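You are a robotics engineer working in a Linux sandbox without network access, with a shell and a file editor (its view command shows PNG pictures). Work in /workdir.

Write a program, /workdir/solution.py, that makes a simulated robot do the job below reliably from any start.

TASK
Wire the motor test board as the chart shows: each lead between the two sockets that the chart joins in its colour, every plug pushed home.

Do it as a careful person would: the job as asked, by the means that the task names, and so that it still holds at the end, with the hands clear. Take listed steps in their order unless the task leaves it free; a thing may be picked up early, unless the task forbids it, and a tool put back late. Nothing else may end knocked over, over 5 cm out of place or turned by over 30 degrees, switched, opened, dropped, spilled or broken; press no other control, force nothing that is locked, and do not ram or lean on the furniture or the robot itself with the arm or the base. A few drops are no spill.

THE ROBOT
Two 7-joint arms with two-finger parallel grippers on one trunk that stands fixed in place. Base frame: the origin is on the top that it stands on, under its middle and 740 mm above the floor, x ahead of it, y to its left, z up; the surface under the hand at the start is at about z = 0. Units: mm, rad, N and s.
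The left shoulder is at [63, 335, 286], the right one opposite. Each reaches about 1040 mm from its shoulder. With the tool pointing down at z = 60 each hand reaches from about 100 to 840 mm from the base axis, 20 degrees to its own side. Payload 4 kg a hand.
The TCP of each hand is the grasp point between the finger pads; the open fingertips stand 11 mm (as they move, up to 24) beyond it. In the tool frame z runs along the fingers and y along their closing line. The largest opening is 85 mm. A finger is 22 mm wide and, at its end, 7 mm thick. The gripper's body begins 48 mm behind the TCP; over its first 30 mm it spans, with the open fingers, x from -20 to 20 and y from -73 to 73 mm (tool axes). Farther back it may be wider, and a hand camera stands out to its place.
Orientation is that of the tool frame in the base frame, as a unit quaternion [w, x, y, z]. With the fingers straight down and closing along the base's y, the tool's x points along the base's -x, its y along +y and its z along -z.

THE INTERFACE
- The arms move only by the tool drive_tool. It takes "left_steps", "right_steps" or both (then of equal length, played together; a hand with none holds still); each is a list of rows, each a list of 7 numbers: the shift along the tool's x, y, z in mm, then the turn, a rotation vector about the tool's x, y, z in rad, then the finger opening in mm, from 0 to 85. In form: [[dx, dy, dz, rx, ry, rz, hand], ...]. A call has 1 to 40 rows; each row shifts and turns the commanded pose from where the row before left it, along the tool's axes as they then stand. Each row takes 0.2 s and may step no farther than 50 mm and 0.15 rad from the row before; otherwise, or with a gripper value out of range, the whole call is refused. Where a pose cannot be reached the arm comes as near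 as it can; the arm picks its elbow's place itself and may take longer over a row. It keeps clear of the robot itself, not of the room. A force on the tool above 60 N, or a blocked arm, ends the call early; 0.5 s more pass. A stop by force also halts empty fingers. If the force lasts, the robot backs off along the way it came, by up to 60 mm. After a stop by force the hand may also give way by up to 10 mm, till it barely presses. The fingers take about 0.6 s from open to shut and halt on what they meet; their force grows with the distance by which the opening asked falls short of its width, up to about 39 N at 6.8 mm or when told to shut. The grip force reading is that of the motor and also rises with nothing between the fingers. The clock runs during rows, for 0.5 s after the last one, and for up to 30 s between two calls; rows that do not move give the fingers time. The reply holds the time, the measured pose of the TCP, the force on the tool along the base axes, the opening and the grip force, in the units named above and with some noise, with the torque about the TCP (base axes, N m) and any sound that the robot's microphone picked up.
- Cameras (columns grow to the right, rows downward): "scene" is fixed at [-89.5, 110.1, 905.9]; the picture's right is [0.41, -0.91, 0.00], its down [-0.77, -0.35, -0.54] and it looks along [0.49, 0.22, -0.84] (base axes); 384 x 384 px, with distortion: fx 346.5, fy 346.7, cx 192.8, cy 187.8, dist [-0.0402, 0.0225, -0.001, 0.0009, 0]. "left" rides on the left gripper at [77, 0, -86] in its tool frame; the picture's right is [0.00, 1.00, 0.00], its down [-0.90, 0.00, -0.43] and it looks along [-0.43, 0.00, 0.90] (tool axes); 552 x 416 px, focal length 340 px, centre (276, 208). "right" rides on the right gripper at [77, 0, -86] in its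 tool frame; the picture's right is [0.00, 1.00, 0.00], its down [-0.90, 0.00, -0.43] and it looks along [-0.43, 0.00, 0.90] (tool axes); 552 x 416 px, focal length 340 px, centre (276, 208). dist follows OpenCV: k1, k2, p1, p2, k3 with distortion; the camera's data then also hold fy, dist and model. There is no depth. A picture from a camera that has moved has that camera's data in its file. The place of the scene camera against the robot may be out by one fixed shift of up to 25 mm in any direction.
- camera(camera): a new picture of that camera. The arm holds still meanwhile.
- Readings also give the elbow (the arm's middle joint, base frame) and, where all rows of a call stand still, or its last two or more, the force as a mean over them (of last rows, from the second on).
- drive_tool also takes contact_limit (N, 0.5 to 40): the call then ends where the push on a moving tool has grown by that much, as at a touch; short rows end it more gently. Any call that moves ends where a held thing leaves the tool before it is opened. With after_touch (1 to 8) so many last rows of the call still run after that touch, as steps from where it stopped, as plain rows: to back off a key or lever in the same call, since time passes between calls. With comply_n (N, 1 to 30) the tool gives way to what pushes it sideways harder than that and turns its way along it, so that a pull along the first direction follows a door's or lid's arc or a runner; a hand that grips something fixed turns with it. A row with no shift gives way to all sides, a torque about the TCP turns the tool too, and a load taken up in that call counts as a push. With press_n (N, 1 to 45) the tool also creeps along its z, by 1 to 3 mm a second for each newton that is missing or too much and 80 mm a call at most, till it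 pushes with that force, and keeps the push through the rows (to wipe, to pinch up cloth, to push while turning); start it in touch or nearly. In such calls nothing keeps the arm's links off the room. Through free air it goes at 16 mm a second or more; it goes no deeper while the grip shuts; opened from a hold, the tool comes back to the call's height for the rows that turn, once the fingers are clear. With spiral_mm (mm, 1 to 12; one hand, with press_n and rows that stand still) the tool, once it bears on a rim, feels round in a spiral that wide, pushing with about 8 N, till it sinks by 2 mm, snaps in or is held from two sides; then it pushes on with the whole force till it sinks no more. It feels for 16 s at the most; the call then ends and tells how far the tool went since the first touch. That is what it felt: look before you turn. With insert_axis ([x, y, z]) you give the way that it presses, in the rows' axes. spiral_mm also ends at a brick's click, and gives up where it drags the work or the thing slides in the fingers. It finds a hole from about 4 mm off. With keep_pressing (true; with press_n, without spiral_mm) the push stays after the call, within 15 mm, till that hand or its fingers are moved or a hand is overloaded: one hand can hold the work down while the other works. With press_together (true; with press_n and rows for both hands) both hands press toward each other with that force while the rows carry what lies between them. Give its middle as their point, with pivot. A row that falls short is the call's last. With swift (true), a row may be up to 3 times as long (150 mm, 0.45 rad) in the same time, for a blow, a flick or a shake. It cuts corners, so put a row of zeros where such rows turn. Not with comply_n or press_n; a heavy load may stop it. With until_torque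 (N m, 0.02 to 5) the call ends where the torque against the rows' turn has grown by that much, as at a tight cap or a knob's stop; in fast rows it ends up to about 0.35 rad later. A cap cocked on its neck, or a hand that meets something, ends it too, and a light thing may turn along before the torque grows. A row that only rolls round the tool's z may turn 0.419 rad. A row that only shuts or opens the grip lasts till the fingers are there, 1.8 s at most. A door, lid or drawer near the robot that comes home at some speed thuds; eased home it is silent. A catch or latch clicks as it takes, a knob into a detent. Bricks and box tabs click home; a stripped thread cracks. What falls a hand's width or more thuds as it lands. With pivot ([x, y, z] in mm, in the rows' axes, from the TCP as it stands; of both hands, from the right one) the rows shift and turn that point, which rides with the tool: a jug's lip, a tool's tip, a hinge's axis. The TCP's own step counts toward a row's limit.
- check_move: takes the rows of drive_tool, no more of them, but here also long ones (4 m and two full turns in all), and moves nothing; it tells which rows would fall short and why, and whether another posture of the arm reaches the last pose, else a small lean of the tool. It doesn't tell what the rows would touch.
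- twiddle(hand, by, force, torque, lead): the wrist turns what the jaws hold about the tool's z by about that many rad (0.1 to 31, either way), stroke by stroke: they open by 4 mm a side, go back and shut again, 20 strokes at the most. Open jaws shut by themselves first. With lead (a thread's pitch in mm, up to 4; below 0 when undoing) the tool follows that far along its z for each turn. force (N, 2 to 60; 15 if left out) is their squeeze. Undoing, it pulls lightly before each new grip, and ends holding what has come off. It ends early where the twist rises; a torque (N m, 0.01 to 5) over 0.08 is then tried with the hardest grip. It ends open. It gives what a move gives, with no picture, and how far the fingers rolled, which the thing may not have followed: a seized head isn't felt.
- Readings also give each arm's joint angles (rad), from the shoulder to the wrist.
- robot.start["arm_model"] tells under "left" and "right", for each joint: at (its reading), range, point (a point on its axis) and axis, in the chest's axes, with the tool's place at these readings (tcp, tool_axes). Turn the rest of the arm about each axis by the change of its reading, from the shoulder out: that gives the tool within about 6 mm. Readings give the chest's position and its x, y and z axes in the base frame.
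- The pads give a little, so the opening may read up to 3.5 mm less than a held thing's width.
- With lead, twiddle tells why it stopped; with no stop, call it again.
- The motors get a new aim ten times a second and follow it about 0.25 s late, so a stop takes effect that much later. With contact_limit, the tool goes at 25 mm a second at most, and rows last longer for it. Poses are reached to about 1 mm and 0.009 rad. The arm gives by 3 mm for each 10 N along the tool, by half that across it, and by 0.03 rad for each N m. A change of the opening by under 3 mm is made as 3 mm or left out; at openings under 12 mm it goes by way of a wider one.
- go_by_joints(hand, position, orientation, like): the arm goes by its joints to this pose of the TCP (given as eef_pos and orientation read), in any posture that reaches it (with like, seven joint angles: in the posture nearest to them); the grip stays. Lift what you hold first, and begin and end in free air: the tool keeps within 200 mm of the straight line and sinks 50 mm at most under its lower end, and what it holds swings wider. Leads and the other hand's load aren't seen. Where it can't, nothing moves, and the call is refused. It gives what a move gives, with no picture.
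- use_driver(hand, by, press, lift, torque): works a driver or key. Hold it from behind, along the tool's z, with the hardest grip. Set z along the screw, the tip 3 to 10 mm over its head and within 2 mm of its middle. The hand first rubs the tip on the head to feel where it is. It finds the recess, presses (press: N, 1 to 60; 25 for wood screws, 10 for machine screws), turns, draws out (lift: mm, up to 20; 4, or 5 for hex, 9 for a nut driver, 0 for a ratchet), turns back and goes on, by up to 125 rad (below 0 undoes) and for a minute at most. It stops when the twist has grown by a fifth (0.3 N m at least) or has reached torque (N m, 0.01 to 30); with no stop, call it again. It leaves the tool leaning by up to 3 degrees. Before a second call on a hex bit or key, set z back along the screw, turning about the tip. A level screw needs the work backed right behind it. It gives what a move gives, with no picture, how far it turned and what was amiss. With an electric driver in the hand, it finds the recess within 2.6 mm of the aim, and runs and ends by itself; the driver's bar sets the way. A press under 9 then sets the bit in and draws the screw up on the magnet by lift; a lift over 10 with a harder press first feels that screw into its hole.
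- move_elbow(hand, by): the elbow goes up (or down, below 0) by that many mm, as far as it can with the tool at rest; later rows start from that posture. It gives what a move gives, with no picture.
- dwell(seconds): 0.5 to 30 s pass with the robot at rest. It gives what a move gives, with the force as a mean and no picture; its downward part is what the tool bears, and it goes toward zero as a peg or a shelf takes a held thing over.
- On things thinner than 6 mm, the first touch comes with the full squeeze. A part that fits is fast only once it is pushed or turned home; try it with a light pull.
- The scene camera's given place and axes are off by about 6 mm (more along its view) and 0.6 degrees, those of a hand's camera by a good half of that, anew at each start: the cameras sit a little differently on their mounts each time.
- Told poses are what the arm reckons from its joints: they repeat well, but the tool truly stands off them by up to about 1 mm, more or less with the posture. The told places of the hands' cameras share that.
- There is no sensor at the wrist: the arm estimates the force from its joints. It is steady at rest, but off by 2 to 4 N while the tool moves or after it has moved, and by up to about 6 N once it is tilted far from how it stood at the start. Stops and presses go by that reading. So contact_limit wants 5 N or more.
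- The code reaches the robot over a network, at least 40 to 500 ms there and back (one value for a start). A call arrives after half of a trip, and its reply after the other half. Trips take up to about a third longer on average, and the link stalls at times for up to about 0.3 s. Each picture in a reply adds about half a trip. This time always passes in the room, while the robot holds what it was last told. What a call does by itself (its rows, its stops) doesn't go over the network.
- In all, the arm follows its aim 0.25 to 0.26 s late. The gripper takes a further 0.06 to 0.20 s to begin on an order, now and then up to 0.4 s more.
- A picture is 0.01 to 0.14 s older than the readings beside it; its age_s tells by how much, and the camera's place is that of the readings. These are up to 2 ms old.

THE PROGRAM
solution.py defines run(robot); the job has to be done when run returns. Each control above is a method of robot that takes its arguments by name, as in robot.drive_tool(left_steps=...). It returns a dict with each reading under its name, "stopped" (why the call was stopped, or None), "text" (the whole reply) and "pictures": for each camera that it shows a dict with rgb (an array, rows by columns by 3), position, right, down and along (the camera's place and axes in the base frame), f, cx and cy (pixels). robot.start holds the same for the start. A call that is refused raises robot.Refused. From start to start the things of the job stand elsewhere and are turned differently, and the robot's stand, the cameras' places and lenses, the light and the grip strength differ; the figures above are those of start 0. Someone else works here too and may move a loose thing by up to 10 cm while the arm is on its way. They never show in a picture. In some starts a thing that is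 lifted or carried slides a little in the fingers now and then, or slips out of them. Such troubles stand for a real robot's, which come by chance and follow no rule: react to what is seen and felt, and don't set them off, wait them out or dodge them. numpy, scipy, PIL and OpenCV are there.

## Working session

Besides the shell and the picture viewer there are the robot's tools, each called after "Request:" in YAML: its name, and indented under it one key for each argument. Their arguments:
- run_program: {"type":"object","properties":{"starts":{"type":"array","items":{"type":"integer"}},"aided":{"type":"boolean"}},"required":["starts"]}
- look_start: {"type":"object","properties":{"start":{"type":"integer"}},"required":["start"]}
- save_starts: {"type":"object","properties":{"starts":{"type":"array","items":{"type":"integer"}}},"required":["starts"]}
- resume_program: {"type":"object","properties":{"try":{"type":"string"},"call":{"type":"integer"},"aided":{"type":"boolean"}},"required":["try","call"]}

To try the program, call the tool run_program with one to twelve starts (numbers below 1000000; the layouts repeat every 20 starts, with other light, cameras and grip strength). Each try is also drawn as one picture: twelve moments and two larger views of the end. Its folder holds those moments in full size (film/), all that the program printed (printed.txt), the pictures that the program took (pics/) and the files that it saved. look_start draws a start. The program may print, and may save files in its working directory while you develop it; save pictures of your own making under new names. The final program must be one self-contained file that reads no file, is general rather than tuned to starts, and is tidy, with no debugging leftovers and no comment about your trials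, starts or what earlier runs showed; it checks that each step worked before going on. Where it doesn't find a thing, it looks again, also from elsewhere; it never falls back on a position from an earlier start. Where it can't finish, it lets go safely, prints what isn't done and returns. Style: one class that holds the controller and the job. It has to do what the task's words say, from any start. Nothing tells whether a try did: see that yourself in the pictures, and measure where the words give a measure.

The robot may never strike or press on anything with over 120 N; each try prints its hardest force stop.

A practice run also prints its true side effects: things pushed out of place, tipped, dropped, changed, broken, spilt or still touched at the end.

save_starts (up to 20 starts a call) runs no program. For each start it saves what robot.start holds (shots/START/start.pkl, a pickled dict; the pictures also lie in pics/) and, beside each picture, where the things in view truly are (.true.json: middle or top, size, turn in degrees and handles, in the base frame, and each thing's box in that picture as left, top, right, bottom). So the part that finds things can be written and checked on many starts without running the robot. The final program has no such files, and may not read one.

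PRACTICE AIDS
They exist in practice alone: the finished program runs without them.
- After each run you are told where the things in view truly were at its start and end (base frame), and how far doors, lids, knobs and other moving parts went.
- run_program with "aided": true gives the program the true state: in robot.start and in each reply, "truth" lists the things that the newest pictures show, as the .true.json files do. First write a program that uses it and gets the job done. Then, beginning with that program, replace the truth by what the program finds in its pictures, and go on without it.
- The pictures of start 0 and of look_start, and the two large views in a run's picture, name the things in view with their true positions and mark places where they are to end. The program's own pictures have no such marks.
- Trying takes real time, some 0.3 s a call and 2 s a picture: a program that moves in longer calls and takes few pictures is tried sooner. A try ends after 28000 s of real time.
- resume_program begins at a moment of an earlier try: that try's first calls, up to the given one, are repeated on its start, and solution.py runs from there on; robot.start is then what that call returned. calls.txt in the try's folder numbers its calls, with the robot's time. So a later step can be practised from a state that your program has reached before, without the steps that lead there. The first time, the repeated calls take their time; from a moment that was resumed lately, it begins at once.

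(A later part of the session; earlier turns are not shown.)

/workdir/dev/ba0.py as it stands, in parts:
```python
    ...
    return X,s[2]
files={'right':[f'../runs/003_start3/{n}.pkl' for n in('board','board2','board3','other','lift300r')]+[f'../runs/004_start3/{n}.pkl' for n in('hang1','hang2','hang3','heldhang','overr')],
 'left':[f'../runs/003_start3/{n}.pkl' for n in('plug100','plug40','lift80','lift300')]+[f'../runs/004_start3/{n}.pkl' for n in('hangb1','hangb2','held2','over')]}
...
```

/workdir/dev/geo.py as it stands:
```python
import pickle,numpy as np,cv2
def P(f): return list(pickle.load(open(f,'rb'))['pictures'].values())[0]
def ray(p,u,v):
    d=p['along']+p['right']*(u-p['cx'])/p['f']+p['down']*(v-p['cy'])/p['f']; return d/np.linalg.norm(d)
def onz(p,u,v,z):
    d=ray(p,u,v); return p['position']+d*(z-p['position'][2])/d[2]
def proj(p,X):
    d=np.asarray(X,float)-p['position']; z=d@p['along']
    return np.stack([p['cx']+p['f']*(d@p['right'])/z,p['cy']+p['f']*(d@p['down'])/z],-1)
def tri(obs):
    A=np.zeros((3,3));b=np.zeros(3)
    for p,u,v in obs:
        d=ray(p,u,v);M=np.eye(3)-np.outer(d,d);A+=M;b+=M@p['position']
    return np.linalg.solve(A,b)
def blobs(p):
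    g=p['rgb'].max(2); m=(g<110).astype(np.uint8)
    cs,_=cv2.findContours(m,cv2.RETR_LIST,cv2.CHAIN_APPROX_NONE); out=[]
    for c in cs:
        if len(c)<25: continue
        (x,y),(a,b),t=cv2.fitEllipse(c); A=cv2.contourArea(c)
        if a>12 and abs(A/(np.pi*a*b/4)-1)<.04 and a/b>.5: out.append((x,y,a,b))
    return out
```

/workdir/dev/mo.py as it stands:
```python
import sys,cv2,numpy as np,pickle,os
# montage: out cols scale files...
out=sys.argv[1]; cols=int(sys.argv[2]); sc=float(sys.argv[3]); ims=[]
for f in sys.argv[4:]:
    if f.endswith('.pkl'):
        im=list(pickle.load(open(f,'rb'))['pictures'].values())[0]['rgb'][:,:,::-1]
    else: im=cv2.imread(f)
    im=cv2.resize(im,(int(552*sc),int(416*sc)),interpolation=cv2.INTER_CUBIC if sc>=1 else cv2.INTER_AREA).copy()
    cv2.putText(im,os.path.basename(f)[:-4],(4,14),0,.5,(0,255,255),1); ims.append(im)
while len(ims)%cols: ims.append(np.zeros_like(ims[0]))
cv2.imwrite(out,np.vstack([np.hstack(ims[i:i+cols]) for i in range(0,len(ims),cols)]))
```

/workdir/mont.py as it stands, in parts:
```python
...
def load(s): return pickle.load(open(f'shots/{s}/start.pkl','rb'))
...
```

Request:
resume_program:
  try: "005_start3"
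  call: 102
  aided: true

```text
start 3: the program ran to its end; ended at 211 s after 52 calls; force stops 0; side effects: none; picture: runs/007_start3/film.png
truly, at the start (base frame, mm): blue lead middle [364.0, 127.0, 3.0]; blue plug middle [245.0, 132.0, 6.0], turned 88.0 degrees; blue plug middle [483.0, 123.0, 6.0], turned 88.0 degrees; brown lead middle [328.0, 202.0, 3.0]; brown plug middle [209.0, 203.0, 6.0], turned 90.0 degrees; brown plug middle [447.0, 203.0, 6.0], turned 90.0 degrees; white lead middle [374.0, -197.0, 3.0]; white plug middle [265.0, -244.0, 6.0], turned 113.0 degrees; white plug middle [482.0, -148.0, 6.0], turned 117.0 degrees; yellow lead middle [400.0, 184.0, 3.0]; yellow plug middle [281.0, 173.0, 6.0], turned 96.0 degrees; yellow plug middle [518.0, 197.0, 6.0], turned 96.0 degrees; red lead middle [250.0, -228.0, 7.0]; red plug middle [133.0, -221.0, 6.0], turned 95.0 degrees; red plug middle [360.0, -270.0, 7.0], turned 59.0 degrees; green lead middle [406.0, 260.0, 3.0]
truly, at the end (base frame, mm): blue lead middle [260.0, -44.0, 81.0]; blue plug middle [322.0, -33.0, 52.0], turned -133.0 degrees; blue plug middle [253.0, 10.0, 40.0], turned -110.0 degrees; brown lead middle [328.0, 202.0, 3.0]; brown plug middle [209.0, 203.0, 6.0], turned 90.0 degrees; white lead middle [374.0, -197.0, 3.0]; white plug middle [265.0, -244.0, 6.0], turned 113.0 degrees; white plug middle [482.0, -148.0, 6.0], turned 117.0 degrees; yellow lead middle [400.0, 184.0, 3.0]; yellow plug middle [281.0, 173.0, 6.0], turned 96.0 degrees; red lead middle [250.0, -228.0, 7.0]; red plug middle [133.0, -221.0, 6.0], turned 95.0 degrees; red plug middle [360.0, -270.0, 7.0], turned 59.0 degrees; green lead middle [406.0, 260.0, 3.0];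 green plug middle [288.0, 269.0, 6.0], turned 86.0 degrees; purple lead middle [388.0, -324.0, 3.0]
 0.0, 0.0], [0.0, 1.0, 0.0], [0.0, 0.0, 1.0]]
stopped in row 3 (left hand): it sank and bears again, or is held from two sides; the commanded pose is now the measured one
   truth 192.2 [([322.0, -33.0, 52.0], -138.0, 7), ([249.0, 0.0, 39.0], 141.0, 74)]
[7] grip left 26 t=193.3 wall=109.3 stop=None pics=[]
     l [253.7, 4.9, 62.4] [0.02, 0.903, 0.426, -0.042] F [0.5, -0.4, -0.5] w 26.0 0.1
     r [329.5, -198.7, 200.4] [-0.152, 0.691, -0.69, -0.153] F [0.2, -0.4, 0.3] w 60.1 0.1
[8] go left [253.7   4.9 182.4] t=194.6 wall=111.2 stop=None pics=[]
     l [254.3, 5.2, 183.3] [0.021, 0.903, 0.426, -0.041] F [0.0, -0.5, 0.0] w 26.0 0.2
     r [329.5, -198.7, 200.3] [-0.152, 0.691, -0.69, -0.153] F [0.2, -0.4, 0.4] w 60.1 0.1
   truth 194.6 [([322.0, -33.0, 52.0], -133.0, 6), ([253.0, 10.0, 40.0], -110.0, 70)]
pic right arch wall=111.8
pic left archl wall=112.5
[9] go left [330 120 260] t=197.3 wall=113.9 stop=None pics=[]
     l [329.4, 119.7, 259.5] [0.002, 1.0, -0.001, -0.002] F [-0.4, -0.8, -1.3] w 12.0 0.0
     r [329.5, -198.8, 200.4] [-0.152, 0.691, -0.69, -0.153] F [0.2, -0.4, 0.5] w 60.1 0.0
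[10] go right [ 330 -130  330] t=199.3 wall=115.1 stop=None pics=[]
     l [329.4, 119.7, 259.4] [0.001, 1.0, 0.0, -0.002] F [-0.5, -0.7, -1.3] w 12.0 0.0
     r [330.4, -130.5, 330.7] [0.382, -0.595, 0.595, 0.383] F [-2.3, -2.4, 1.9] w 60.1 0.2
pic right hand_side wall=115.7
[11] go left [330 120 260] t=202.5 wall=117.8 stop=None pics=[]
     l [330.2, 120.1, 260.1] [0.0, 0.765, 0.643, 0.001] F [0.7, 0.7, -1.6] w 26.0 0.0
     r [330.0, -130.4, 330.4] [0.383, -0.594, 0.594, 0.384] F [-2.3, -2.1, 1.5] w 60.1 0.1
pic right hand_back wall=118.5
[12] go right [ 330 -130  430] t=204.2 wall=119.6 stop=None pics=[]
     l [330.2, 120.1, 260.0] [-0.001, 0.766, 0.643, 0.001] F [0.7, 0.7, -1.6] w 26.0 0.1
     r [329.4, -129.8, 430.3] [-0.384, 0.595, -0.593, -0.383] F [-1.9, -1.5, 1.2] w 60.1 0.0
pic right hand_back2 wall=120.0
[13] go left [330 120 260] t=207.4 wall=121.8 stop=None pics=[]
     l [330.2, 120.0, 260.0] [-0.002, 1.0, 0.0, 0.0] F [0.0, -1.0, -0.9] w 26.0 0.1
     r [329.6, -129.9, 430.0] [-0.386, 0.594, -0.593, -0.383] F [-1.8, -1.6, 1.4] w 60.1 0.2
pic right hand_side2 wall=122.3
[14] go left [330 120 260] t=211.0 wall=124.5 stop=None pics=[]
     l [330.3, 120.3, 259.9] [-0.002, -0.707, 0.708, -0.002] F [0.4, -1.2, -2.3] w 26.0 0.1
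     r [329.6, -129.8, 430.0] [-0.386, 0.594, -0.593, -0.383] F [-1.8, -1.6, 1.2] w 60.1 0.1
pic right hand_front wall=124.9
```

```bash
cd /workdir/runs/007_start3; grep -E "^tip|truth|tilt" printed.txt | cut -c1-130 | sed 's/, (\[3[34].*//' | head -48; python3 ../../dev/mo.py ../../view/a.png 4 0.85 t5.pkl t15.pkl arch.pkl hand_side.pkl hand_back.pkl hand_back2.pkl hand_side2.pkl hand_front.pkl
```

```text
tilt 0
tip [0.2 0.  6.3] F [-0.8, -0.7, 1.7] [0.0, -0.15, 0.07]  [-0.443, 2.286, -0.871, 0.187]
tip [-0.7  0.6  2.2] F [-1.1, -1.4, 1.6] [0.18, -0.14, 0.18]  [-0.463, 2.288, -0.88, 0.166]
   truth 138.6 [([321.0, -30.0, 58.0], -179.0, 1)
tip [ 0.7  0.2 -1.5] F [-1.1, -0.6, 1.4] [0.1, -0.1, 0.16] stopped in row 5 (right hand): [-0.489, 2.295, -0.89, 0.131]
tip [ 1.7  0.2 -2. ] F [-3.2, -4.0, 23.9] [-0.22, -0.51, 0.07]  [-0.511, 2.306, -0.899, 0.098]
   truth 143.0 [([322.0, -30.0, 53.0], -180.0, 1)
tip [-2.1 -0.4 -0.8] F [0.1, -1.1, 1.9] [0.17, 0.01, 0.01]  [-0.449, 2.279, -0.878, 0.194]
   truth 144.8 [([320.0, -30.0, 55.0], -180.0, 2)
tilt 5
tip [0.6 0.6 6.5] F [0.6, -1.1, 0.4] [0.11, -0.06, -0.08]  [-0.178, 2.238, -0.763, 0.288]
tip [-0.5 -0.4  2. ] F [0.9, -1.2, 0.6] [0.13, 0.0, 0.08]  [-0.178, 2.239, -0.759, 0.278]
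   truth 146.7 [([320.0, -28.0, 57.0], -179.0, 5)
tip [ 1.1 -0.3 -3.8] F [-0.1, -0.6, 0.3] [0.06, -0.27, 0.05] stopped in row 5 (right hand): [-0.202, 2.244, -0.777, 0.244]
tip [ 1.5 -0.3 -4.4] F [-6.4, -2.4, 23.4] [-0.61, -1.04, -0.01]  [-0.222, 2.257, -0.789, 0.215]
   truth 151.2 [([322.0, -28.0, 51.0], -179.0, 5)
tip [-1.2  0.6 -0.6] F [0.5, -0.8, 1.6] [0.08, -0.16, -0.16]  [-0.18, 2.225, -0.766, 0.3]
   truth 153.0 [([321.0, -27.0, 55.0], -180.0, 5)
tilt -5
tip [0.5 0.1 6. ] F [0.2, -0.6, 1.1] [0.13, -0.04, 0.2]  [-0.723, 2.332, -0.979, 0.054]
tip [-0.3  0.1  1.7] F [-0.4, -0.3, 0.4] [0.18, -0.22, 0.25]  [-0.766, 2.342, -0.977, 0.0]
   truth 155.1 [([321.0, -33.0, 57.0], -180.0, 5)
tip [-0.  -0.7  0.2] F [-1.3, 0.0, 1.0] [-0.03, -0.35, 0.04] stopped in row 4 (right hand): [-0.773, 2.344, -0.976, -0.009]
tip [ 1.6 -0.9 -0.8] F [-4.9, -4.1, 24.2] [-0.27, -0.91, -0.14]  [-0.803, 2.354, -0.976, -0.061]
   truth 159.3 [([322.0, -33.0, 55.0], 180.0, 5)
tip [-1.5 -0.   1.2] F [-1.8, -3.0, 5.3] [0.04, -0.33, -0.07]  [-0.705, 2.321, -0.976, 0.075]
   truth 160.9 [([320.0, -33.0, 57.0], -180.0, 5)
tilt 10
tip [0.1 0.8 5. ] F [-0.4, -1.9, 0.6] [0.14, -0.31, 0.0]  [0.038, 2.166, -0.592, 0.394]
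tip [-0.5 -0.6  1.4] F [0.4, -1.3, 0.5] [0.1, -0.19, 0.2]  [0.002, 2.189, -0.621, 0.356]
   truth 163.2 [([321.0, -26.0, 56.0], 180.0, 10)
tip [ 0.9 -0.6 -3.6] F [0.7, -1.4, -0.4] [0.0, -0.37, 0.27] stopped in row 5 (right hand): [0.012, 2.176, -0.613, 0.361]
tip [ 1.3 -0.5 -5. ] F [-0.8, -6.7, 19.8] [0.13, -0.09, 0.02]  [0.005, 2.187, -0.623, 0.337]
   truth 167.6 [([322.0, -26.0, 50.0], -180.0, 11)
tip [ 0.7 -0.3 -3.3] F [2.6, -2.2, -1.2] [0.0, -0.44, 0.06]  [0.007, 2.176, -0.623, 0.361]
   truth 169.5 [([322.0, -25.0, 52.0], 180.0, 11)
tilt 15
tip [-1.7  0.8  7.7] F [-0.1, 0.0, 0.4] [-0.1, -0.24, 0.14]  [0.175, 2.108, -0.483, 0.483]
tip [ 0.1 -0.   2.1] F [-1.0, -0.1, 1.0] [-0.07, -0.31, 0.22]  [0.178, 2.108, -0.485, 0.471]
   truth 171.6 [([321.0, -23.0, 57.0], 180.0, 16)
tip [ 0.5 -0.6 -2.6] F [-1.2, -0.3, 1.0] [-0.1, -0.51, 0.16] stopped in row 5 (right hand): [0.169, 2.112, -0.496, 0.456]
tip [ 1.3 -0.2 -4.5] F [-4.6, -3.8, 23.2] [-0.17, -0.41, 0.16]  [0.157, 2.119, -0.504, 0.44]
   truth 176.1 [([322.0, -23.0, 50.0], 180.0, 18)
   truth 177.9 [([323.0, -32.0, 52.0], 179.0, 6)
   truth 179.2 [([323.0, -32.0, 52.0], 179.0, 6)
   truth 181.1 [([323.0, -32.0, 52.0], 179.0, 6)
   truth 182.5 [([323.0, -33.0, 52.0], -173.0, 8), ([252.0, 2.0, 62.0], 141.0, 40)]
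   truth 185.2 [([322.0, -33.0, 52.0], -169.0, 8), ([252.0, 3.0, 49.0], 141.0, 43)]
```

View /workdir/view/a.png

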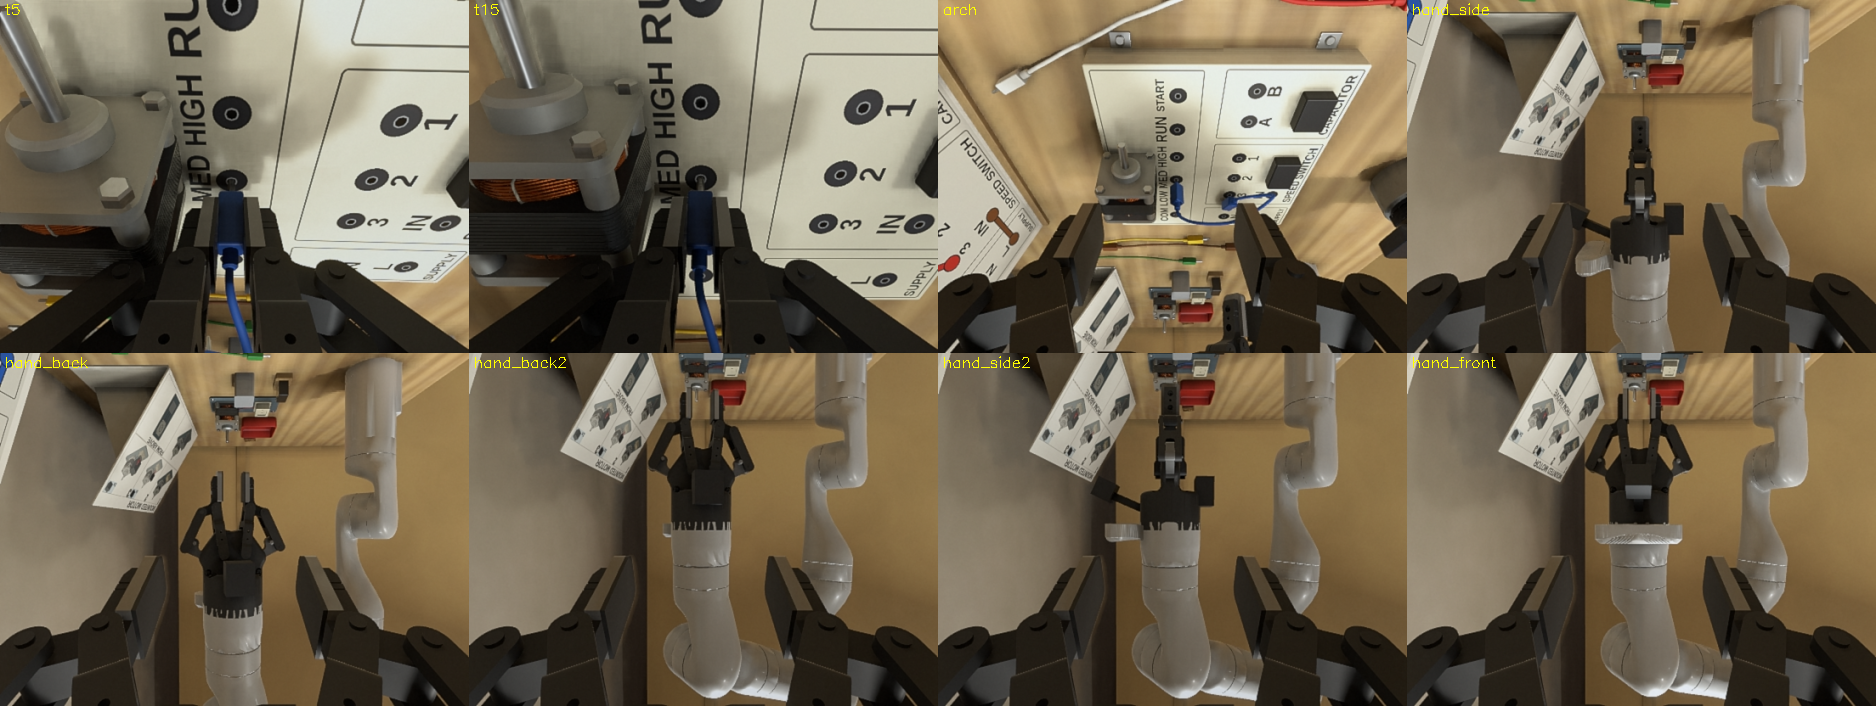

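```bash
cd /workdir/dev; cat > ortho.py <<'E'
from geo import *
from scipy.spatial.transform import Rotation as Rot
def corr(p,c):
    R=np.column_stack([p['right'],p['down'],p['along']]); q=dict(p); q['position']=p['position']+R@c[:3]; R=R@Rot.from_rotvec(c[3:6]/1000).as_matrix()
    q['right'],q['down'],q['along']=R.T; return q
def ortho(p,O,U,V,ur,vr,s=2.,grid=20,gam=.55):
    u=np.arange(ur[0],ur[1],1/s); v=np.arange(vr[0],vr[1],1/s)
    X=np.asarray(O,float)+u[None,:,None]*np.asarray(U,float)+v[:,None,None]*np.asarray(V,float); uv=proj(p,X).astype(np.float32)
    im=cv2.remap(p['rgb'],uv[...,0],uv[...,1],cv2.INTER_CUBIC); im=(255*(im/255.)**gam).astype(np.uint8)[:,:,::-1].copy(); ov=im.copy()
    for a in range(int(np.ceil(ur[0]/grid))*grid,ur[1],grid):
        x=int((a-ur[0])*s); cv2.line(ov,(x,0),(x,9999),(0,255,0),1); cv2.putText(im,str(a),(x-8,10),0,.35,(0,0,255),1)
    for a in range(int(np.ceil(vr[0]/grid))*grid,vr[1],grid):
        y=int((a-vr[0])*s); cv2.line(ov,(0,y),(9999,y),(0,255,0),1); cv2.putText(im,str(a),(0,y+3),0,.35,(0,0,255),1)
    return cv2.addWeighted(im,.75,ov,.25,0)
if __name__=='__main__':
    x=np.load('../runs/005_start3/x.npy'); c=x[:7]
    a=ortho(corr(P('../runs/007_start3/hand_side2.pkl'),c),[330.2,120,260],[1,0,0],[0,0,-1],(-90,130),(-260,40))
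    b=ortho(corr(P('../runs/007_start3/hand_front.pkl'),c),[330.2,120,260],[1,0,0],[0,0,-1],(-90,90),(-260,40))
    b2=ortho(corr(P('../runs/007_start3/hand_back.pkl'),c),[330.2,120,260],[1,0,0],[0,0,-1],(-80,80),(-110,40),s=4,grid=10)
    m=ortho(corr(P('../runs/003_start3/board.pkl'),c),[281.5,-49.6,26+62],[0,-1,0],[-1,0,0],(-80,80),(-140,10),s=2,gam=1)
    m2=ortho(corr(P('../runs/003_start3/board.pkl'),c),[281.5,-49.6,26+15],[0,-1,0],[-1,0,0],(-20,140),(0,150),s=2,gam=1)
    cv2.imwrite('../view/a.png',np.hstack([a,b,b2,np.vstack([m,m2])]))
    f=['board','other','lift300r','board2']; ps=[corr(P(f'../runs/003_start3/{n}.pkl'),c) for n in f]
    B=np.array([281.5,-49.6,0])
    # motor top corners seen in two views
    for o in ([(0,243,279),(2,(932-598)/1.7+130+0,332/1.7+96)],): pass
E
python3 ortho.py
python3 - <<'E'
from ortho import *
x=np.load('../runs/005_start3/x.npy'); c=x[:7]
a=ortho(corr(P('../runs/003_start3/lift300r.pkl'),c),[281.5,-49.6-22,0],[1,0,0],[0,0,-1],(40,150),(-120,0),s=4,grid=10,gam=1)
b=ortho(corr(P('../runs/003_start3/lift300r.pkl'),c),[281.5,-49.6-33,0],[1,0,0],[0,0,-1],(-130,-20),(-120,0),s=4,grid=10,gam=1)
b=ortho(corr(P('../runs/005_start3/sw13.pkl'),c),[281.5,-49.6-22,0],[1,0,0],[0,0,-1],(-130,-20),(-120,0),s=4,grid=10,gam=1)
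a0=cv2.imread('../view/a.png'); r=np.hstack([a,b]); r=np.pad(r,((0,0),(0,a0.shape[1]-r.shape[1]),(0,0)))[100:]
cv2.imwrite('../view/a.png',np.vstack([a0,r]))
E
```

```text
(no output)
```

View /workdir/view/a.png

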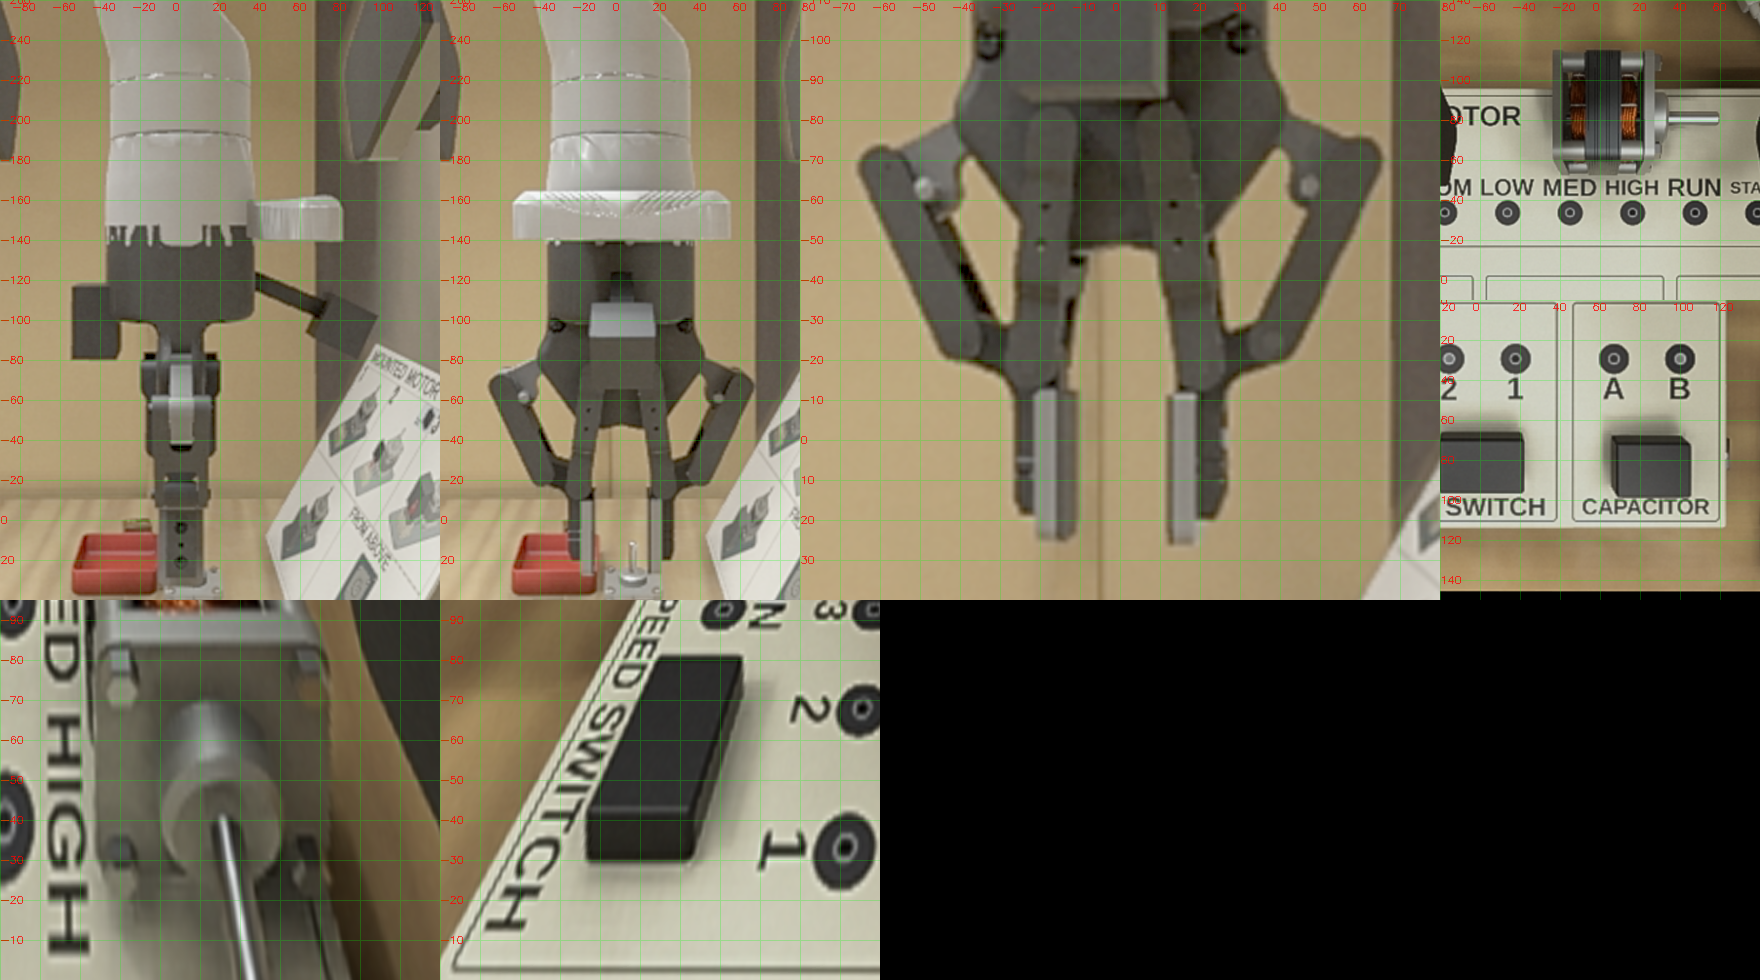

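```bash
cd /workdir/dev
mkdir -p src; cat > src/00_head.py <<'E'
"""Wire the motor test board as its chart shows.

A plug that lies flat cannot be pushed into an upright socket with the grip that
picked it up, so each lead is passed between the hands: one lifts it by a plug,
the other takes the plug that hangs down, then the first lets go and takes its
own plug again as it hangs. Both plugs, now held pin down, are set in and pushed home.
"""
import itertools
from types import SimpleNamespace

import cv2
import numpy as np
from scipy import ndimage
from scipy.optimize import least_squares
from scipy.spatial.transform import Rotation

HANDS = ("left", "right")
OTHER = {"left": "right", "right": "left"}
UP = np.array([0.0, 0.0, 1.0])

# The board, in its own frame: x away from the user, y to the left (mm).
BOARD_TOP = 26.0
BOARD_HALF = np.array([120.0, 130.0])
SOCKET_RADIUS = 8.0
SOCKETS = {
    "COM": (40, 100), "LOW": (40, 60), "MED": (40, 20), "HIGH": (40, -20),
    "RUN": (40, -60), "START": (40, -100), "N": (-30, 105), "3": (-30, 52),
    "2": (-30, 17), "1": (-30, -18), "A": (-30, -70), "B": (-30, -105),
    "L": (-85, 105), "IN": (-85, 52),
}
SOCKET_XY = np.array(list(SOCKETS.values()), float)
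# What stands on it, as boxes (low corner, high corner): itself, motor, shaft, switch, capacitor.
BOARD_BOXES = np.array([
    [[-120, -130, 0], [120, 130, BOARD_TOP]], [[63, -27, 0], [124, 25, 86]],
    [[80, -62, 0], [107, -27, 69]], [[-100, -23, 0], [-69, 23, 43]],
    [[-101, -106, 0], [-69, -67, 46]]], float)

# The hand camera's place in the tool frame, and how far its view is turned from the fingers.
CAMERA_AT = np.array([77.0, 0.0, -86.0])
CAMERA_TURN = np.radians(25.5)
E
cat > src/10_geom.py <<'E'


class Trouble(Exception):
    """A step did not work out."""


def unit(v):
    v = np.asarray(v, float)
    return v / np.linalg.norm(v)


def wrap(angle):
    return (angle + np.pi) % (2 * np.pi) - np.pi


def heading(angle):
    return np.array([np.cos(angle), np.sin(angle), 0.0])


def bearing(v):
    return np.arctan2(v[1], v[0])


def turned(vector):
    """The rotation matrix of a rotation vector."""
    return cv2.Rodrigues(np.asarray(vector, float))[0]


def turn_of(matrix):
    return Rotation.from_matrix(matrix).as_rotvec()


def frame(z, x):
    """Axes (as columns) with this z, and x as near to the given one as can be."""
    z = unit(z)
    x = unit(x - z * (z @ x))
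    return np.column_stack([x, np.cross(z, x), z])


def leaning(azimuth, lean=0.0):
    """Tool axes with the camera towards azimuth and the wrist leant that way from upright."""
    side = heading(azimuth)
    return frame(-UP * np.cos(lean) - side * np.sin(lean), side)


def project(view, points):
    local = (np.asarray(points, float) - view.position) @ view.axes
    return view.centre + view.f * local[..., :2] / np.maximum(local[..., 2:], 1e-6)


def ray(view, pixels):
    flat = (np.asarray(pixels, float) - view.centre) / view.f
    return np.concatenate([flat, np.ones_like(flat[..., :1])], -1) @ view.axes.T


def on_level(view, pixels, z):
    way = ray(view, pixels)
    return view.position + way * (z - view.position[2]) / way[..., 2:]


def sample(image, pixels, outside=0.0):
    """The image's values at pixels of any shape."""
    flat = np.clip(pixels, -9, 9999).reshape(-1, 2).astype(np.float32)
    padded = np.resize(flat, (-(-len(flat) // 512), 512, 2))
    values = cv2.remap(image, padded[..., 0], padded[..., 1], cv2.INTER_LINEAR,
                       borderValue=(outside,) * 4)
    values = values.reshape(-1, *image.shape[2:])[:len(flat)]
    return values.reshape(pixels.shape[:-1] + image.shape[2:])


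def in_picture(view, pixels, border=1):
    size = np.array(view.rgb.shape[1::-1])
    return np.all((pixels >= border) & (pixels <= size - 1 - border), -1)


def corrected(view, error):
    """The view as taken by a camera that sits off its told place (mm) and axes (mrad)."""
    return SimpleNamespace(**{**vars(view), "position": view.told_position + view.told_axes @ error[:3],
                              "axes": view.told_axes @ turned(error[3:] / 1000)})


def view_of(picture, hand):
    axes = np.column_stack([picture[k] for k in ("right", "down", "along")]).astype(float)
    position = np.array(picture["position"], float)
    return SimpleNamespace(hand=hand, rgb=np.asarray(picture["rgb"], np.float32), f=picture["f"],
                           centre=np.array([picture["cx"], picture["cy"]]) - 0.5,
                           position=position, axes=axes, told_position=position, told_axes=axes)
E
cat > src/20_board.py <<'E'


def socket_spots(view):
    """Where dark discs of a socket's size lie at the height of the board's face."""
    step = 1.5
    xs, ys = np.arange(-50, 900, step), np.arange(-550, 750, step)
    grid = np.stack([*np.meshgrid(xs, ys), np.full((len(ys), len(xs)), BOARD_TOP)], -1)
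    pixels = project(view, grid)
    level = np.log(sample(view.rgb.mean(2), pixels) + 10)
    steps = []
    for angle in np.arange(12) * np.pi / 6:
        way = heading(angle)[1::-1] / step
        inner, outer = (np.roll(level, np.round(-way * r).astype(int), (0, 1)) for r in (5.5, 11.0))
        steps.append(outer - inner)
    score = ndimage.uniform_filter(np.sort(steps, 0)[1:5].mean(0), 2) * in_picture(view, pixels, 6)
    peaks = (score == ndimage.maximum_filter(score, 11)) & (score > 0.35)
    return grid[peaks][np.argsort(-score[peaks])[:30], :2]


def match_board(spots):
    """The board's (x, y, yaw) that explains most spots, and how many it explains."""
    best, found = 0, None
    model, seen = SOCKET_XY @ [1, 1j], spots @ [1, 1j]
    for a, b in itertools.combinations(seen, 2):
        if abs(b - a) < 60:
            continue
        spans = model[None] - model[:, None]
        for i, j in zip(*np.nonzero(np.abs(np.abs(spans) - abs(b - a)) < 2 + 0.03 * abs(b - a))):
            turn = (b - a) / spans[i, j]
            gaps = np.abs((a + (model - model[i]) * turn)[:, None] - seen)
            hit = gaps.min(1) < 4
            if hit.sum() > best:
                own, other = model[hit], seen[gaps.argmin(1)[hit]]
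                yaw = np.angle(np.vdot(own - own.mean(), other - other.mean()))
                middle = other.mean() - own.mean() * np.exp(1j * yaw)
                best, found = hit.sum(), np.array([middle.real, middle.imag, yaw])
    return found, best


def socket_pixel(view, near):
    """The pixel of the middle of the socket near this point, from its rim; None if unclear."""
    grey = view.rgb.mean(2)
    angles = np.arange(32) * np.pi / 16
    ways = np.column_stack([np.cos(angles), np.sin(angles), 0 * angles])
    terms = np.column_stack([ways[:, :2], np.ones(32)])
    middle = np.array(near, float)
    for span in (4.0, 2.5, 2.0):
        radii = SOCKET_RADIUS + np.linspace(-span, span, 25)
        pixels = project(view, middle + ways[:, None] * radii[:, None])
        if not in_picture(view, pixels).all():
            return None
        profile = sample(grey, pixels)
        rise = np.maximum(np.diff(profile), 0) ** 2
        rim = rise @ (radii[1:] + radii[:-1]) / 2 / (rise.sum(1) + 1e-6)
        good = profile[:, -1] > 1.3 * profile[:, 2]
        for _ in range(3):
            if good.sum() < 18:
                return None
            fit = np.linalg.lstsq(terms[good], rim[good], rcond=None)[0]
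            miss = np.abs(rim - terms @ fit)
            good &= miss < max(0.3, 2.5 * np.median(miss[good]))
        middle[:2] += fit[:2]
    if good.sum() < 20 or miss[good].mean() > 0.3 or abs(fit[2] - SOCKET_RADIUS) > 0.8:
        return None
    return project(view, middle)


def on_board(board, points):
    """Points of the board's frame in the base frame."""
    return np.asarray(points, float) @ turned(UP * board[2]).T + [board[0], board[1], 0]


def to_board(board, points):
    return (np.asarray(points, float) - [board[0], board[1], 0]) @ turned(UP * board[2])


def socket_places(board):
    return on_board(board, np.column_stack([SOCKET_XY, np.full(len(SOCKET_XY), BOARD_TOP)]))
E
cat > t_board.py <<'E'
import glob,pickle,time
for f in sorted(glob.glob('src/[012]*.py')): exec(open(f).read())
np.set_printoptions(precision=1,suppress=True,linewidth=150)
for s in range(20):
    d=pickle.load(open(f'../shots/{s}/start.pkl','rb')); o=[]
    for h in HANDS:
        v=view_of(d['pictures'][h],h); t=time.time(); sp=socket_spots(v); b,n=match_board(sp)
        o.append(f"{h[0]} {len(sp)} {n} {None if b is None else b*[1,1,57.3]} {time.time()-t:.1f}s")
    print(s,o)
E
python3 t_board.py
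```

```text
0 ['l 14 12 [446.8 259.2 -44.4] 0.2s', 'r 15 12 [450.6 260.4 -45. ] 0.1s']
1 ['l 6 6 [379.2 191.5 -44.7] 0.1s', 'r 17 13 [379.9 192.  -45.2] 0.1s']
2 ['l 6 6 [342.7 154.7 -44.9] 0.1s', 'r 18 13 [343.8 153.9 -45. ] 0.1s']
3 ['l 7 4 [364.   26.5 178.4] 0.1s', 'r 2 0 None 0.1s']
4 ['l 12 6 [414.7 -99.4 179.8] 0.1s', 'r 0 0 None 0.1s']
5 ['l 9 5 [324.4  -6.2  -0.6] 0.1s', 'r 9 6 [334.5   2.8   0. ] 0.1s']
6 ['l 3 2 [502.4 -74.7 112.7] 0.1s', 'r 1 0 None 0.1s']
7 ['l 9 6 [415.7   2.9 179.8] 0.1s', 'r 9 6 [333.    2.8   0. ] 0.1s']
8 ['l 4 4 [561.1 330.   43.3] 0.1s', 'r 12 10 [451.7 269.9 -44.6] 0.1s']
9 ['l 6 5 [456.4 257.1 -45.1] 0.1s', 'r 15 12 [455.5 260.4 -45. ] 0.1s']
10 ['l 5 2 [675.1  47.8  94.1] 0.1s', 'r 0 0 None 0.1s']
11 ['l 11 6 [336.3 -96.2   0.3] 0.1s', 'r 14 12 [ 334.1 -100.    -0.1] 0.1s']
12 ['l 16 13 [447.2 263.  -44.9] 0.1s', 'r 13 11 [442.6 265.4 -45.1] 0.1s']
13 ['l 13 11 [ 328.7 -102.     0.3] 0.1s', 'r 5 4 [ 413.  -144.1  178.2] 0.1s']
14 ['l 9 9 [445.2 332.5 -44.8] 0.1s', 'r 10 8 [452.3 336.4 -44.8] 0.1s']
15 ['l 4 4 [344.2 146.5 -44.7] 0.1s', 'r 20 13 [343.7 152.5 -45. ] 0.1s']
16 ['l 6 2 [478.2 -17.6 -83.2] 0.1s', 'r 10 5 [283.5 -93.9   0. ] 0.1s']
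17 ['l 8 6 [411.5 -98.8 179.6] 0.1s', 'r 9 6 [ 409.4 -101.1  179.6] 0.1s']
18 ['l 18 12 [ 331.3 -101.7   -0. ] 0.1s', 'r 14 12 [332.8 -99.2  -0.4] 0.1s']
19 ['l 12 11 [483.8 299.5 -45. ] 0.1s', 'r 11 8 [486.  298.7 -45. ] 0.1s']
```

```bash
cd /workdir; ls -la . dev dev/src runs
```

```text
.:
total 56
drwxr-xr-x  8 agent agent  4096 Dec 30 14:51 .
drwxr-xr-x 22 root  root   4096 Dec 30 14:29 ..
drwxr-xr-x  3 agent agent  4096 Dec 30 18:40 dev
-rw-r--r--  1 agent agent   497 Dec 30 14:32 mont.py
drwxr-xr-x  2 agent agent  4096 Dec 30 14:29 pics
drwxr-xr-x  8 agent agent  4096 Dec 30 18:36 runs
drwxr-xr-x 22 agent agent  4096 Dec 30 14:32 shots
-rw-r--r--  1 agent agent 10024 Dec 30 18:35 solution.py
drwxr-xr-x  3 agent agent  4096 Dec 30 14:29 start0
-rw-r--r--  1 agent agent   739 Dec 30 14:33 tr.py
drwxr-xr-x  2 agent agent  4096 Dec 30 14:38 view

dev:
total 64
drwxr-xr-x 3 agent agent 4096 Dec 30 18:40 .
drwxr-xr-x 8 agent agent 4096 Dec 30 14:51 ..
-rw-r--r-- 1 agent agent 2848 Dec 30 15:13 ba0.py
-rw-r--r-- 1 agent agent 2450 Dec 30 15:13 cal.py
-rw-r--r-- 1 agent agent 1368 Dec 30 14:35 e1.py
-rw-r--r-- 1 agent agent 1723 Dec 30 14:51 e2.py
-rw-r--r-- 1 agent agent 2311 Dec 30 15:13 e3.py
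-rw-r--r-- 1 agent agent 1971 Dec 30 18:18 e4.py
-rw-r--r-- 1 agent agent 2593 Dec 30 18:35 e5.py
-rw-r--r-- 1 agent agent  986 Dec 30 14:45 geo.py
-rw-r--r-- 1 agent agent 1527 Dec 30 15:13 kin.py
-rw-r--r-- 1 agent agent 3454 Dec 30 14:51 lib0.py
-rw-r--r-- 1 agent agent  646 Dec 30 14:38 mo.py
-rw-r--r-- 1 agent agent 2053 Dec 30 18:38 ortho.py
drwxr-xr-x 2 agent agent 4096 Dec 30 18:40 src
-rw-r--r-- 1 agent agent  463 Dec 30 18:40 t_board.py

dev/src:
total 20
drwxr-xr-x 2 agent agent 4096 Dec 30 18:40 .
drwxr-xr-x 3 agent agent 4096 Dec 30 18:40 ..
-rw-r--r-- 1 agent agent 1635 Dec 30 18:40 00_head.py
-rw-r--r-- 1 agent agent 2845 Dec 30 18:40 10_geom.py
-rw-r--r-- 1 agent agent 3456 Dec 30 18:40 20_board.py

runs:
total 32
drwxr-xr-x 8 agent agent 4096 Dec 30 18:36 .
drwxr-xr-x 8 agent agent 4096 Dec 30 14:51 ..
drwxr-xr-x 3 agent agent 4096 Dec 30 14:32 002_start1
drwxr-xr-x 4 agent agent 4096 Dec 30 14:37 003_start3
drwxr-xr-x 4 agent agent 4096 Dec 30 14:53 004_start3
drwxr-xr-x 4 agent agent 4096 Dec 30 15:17 005_start3
drwxr-xr-x 4 agent agent 4096 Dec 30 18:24 006_start3
drwxr-xr-x 4 agent agent 4096 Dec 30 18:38 007_start3
```

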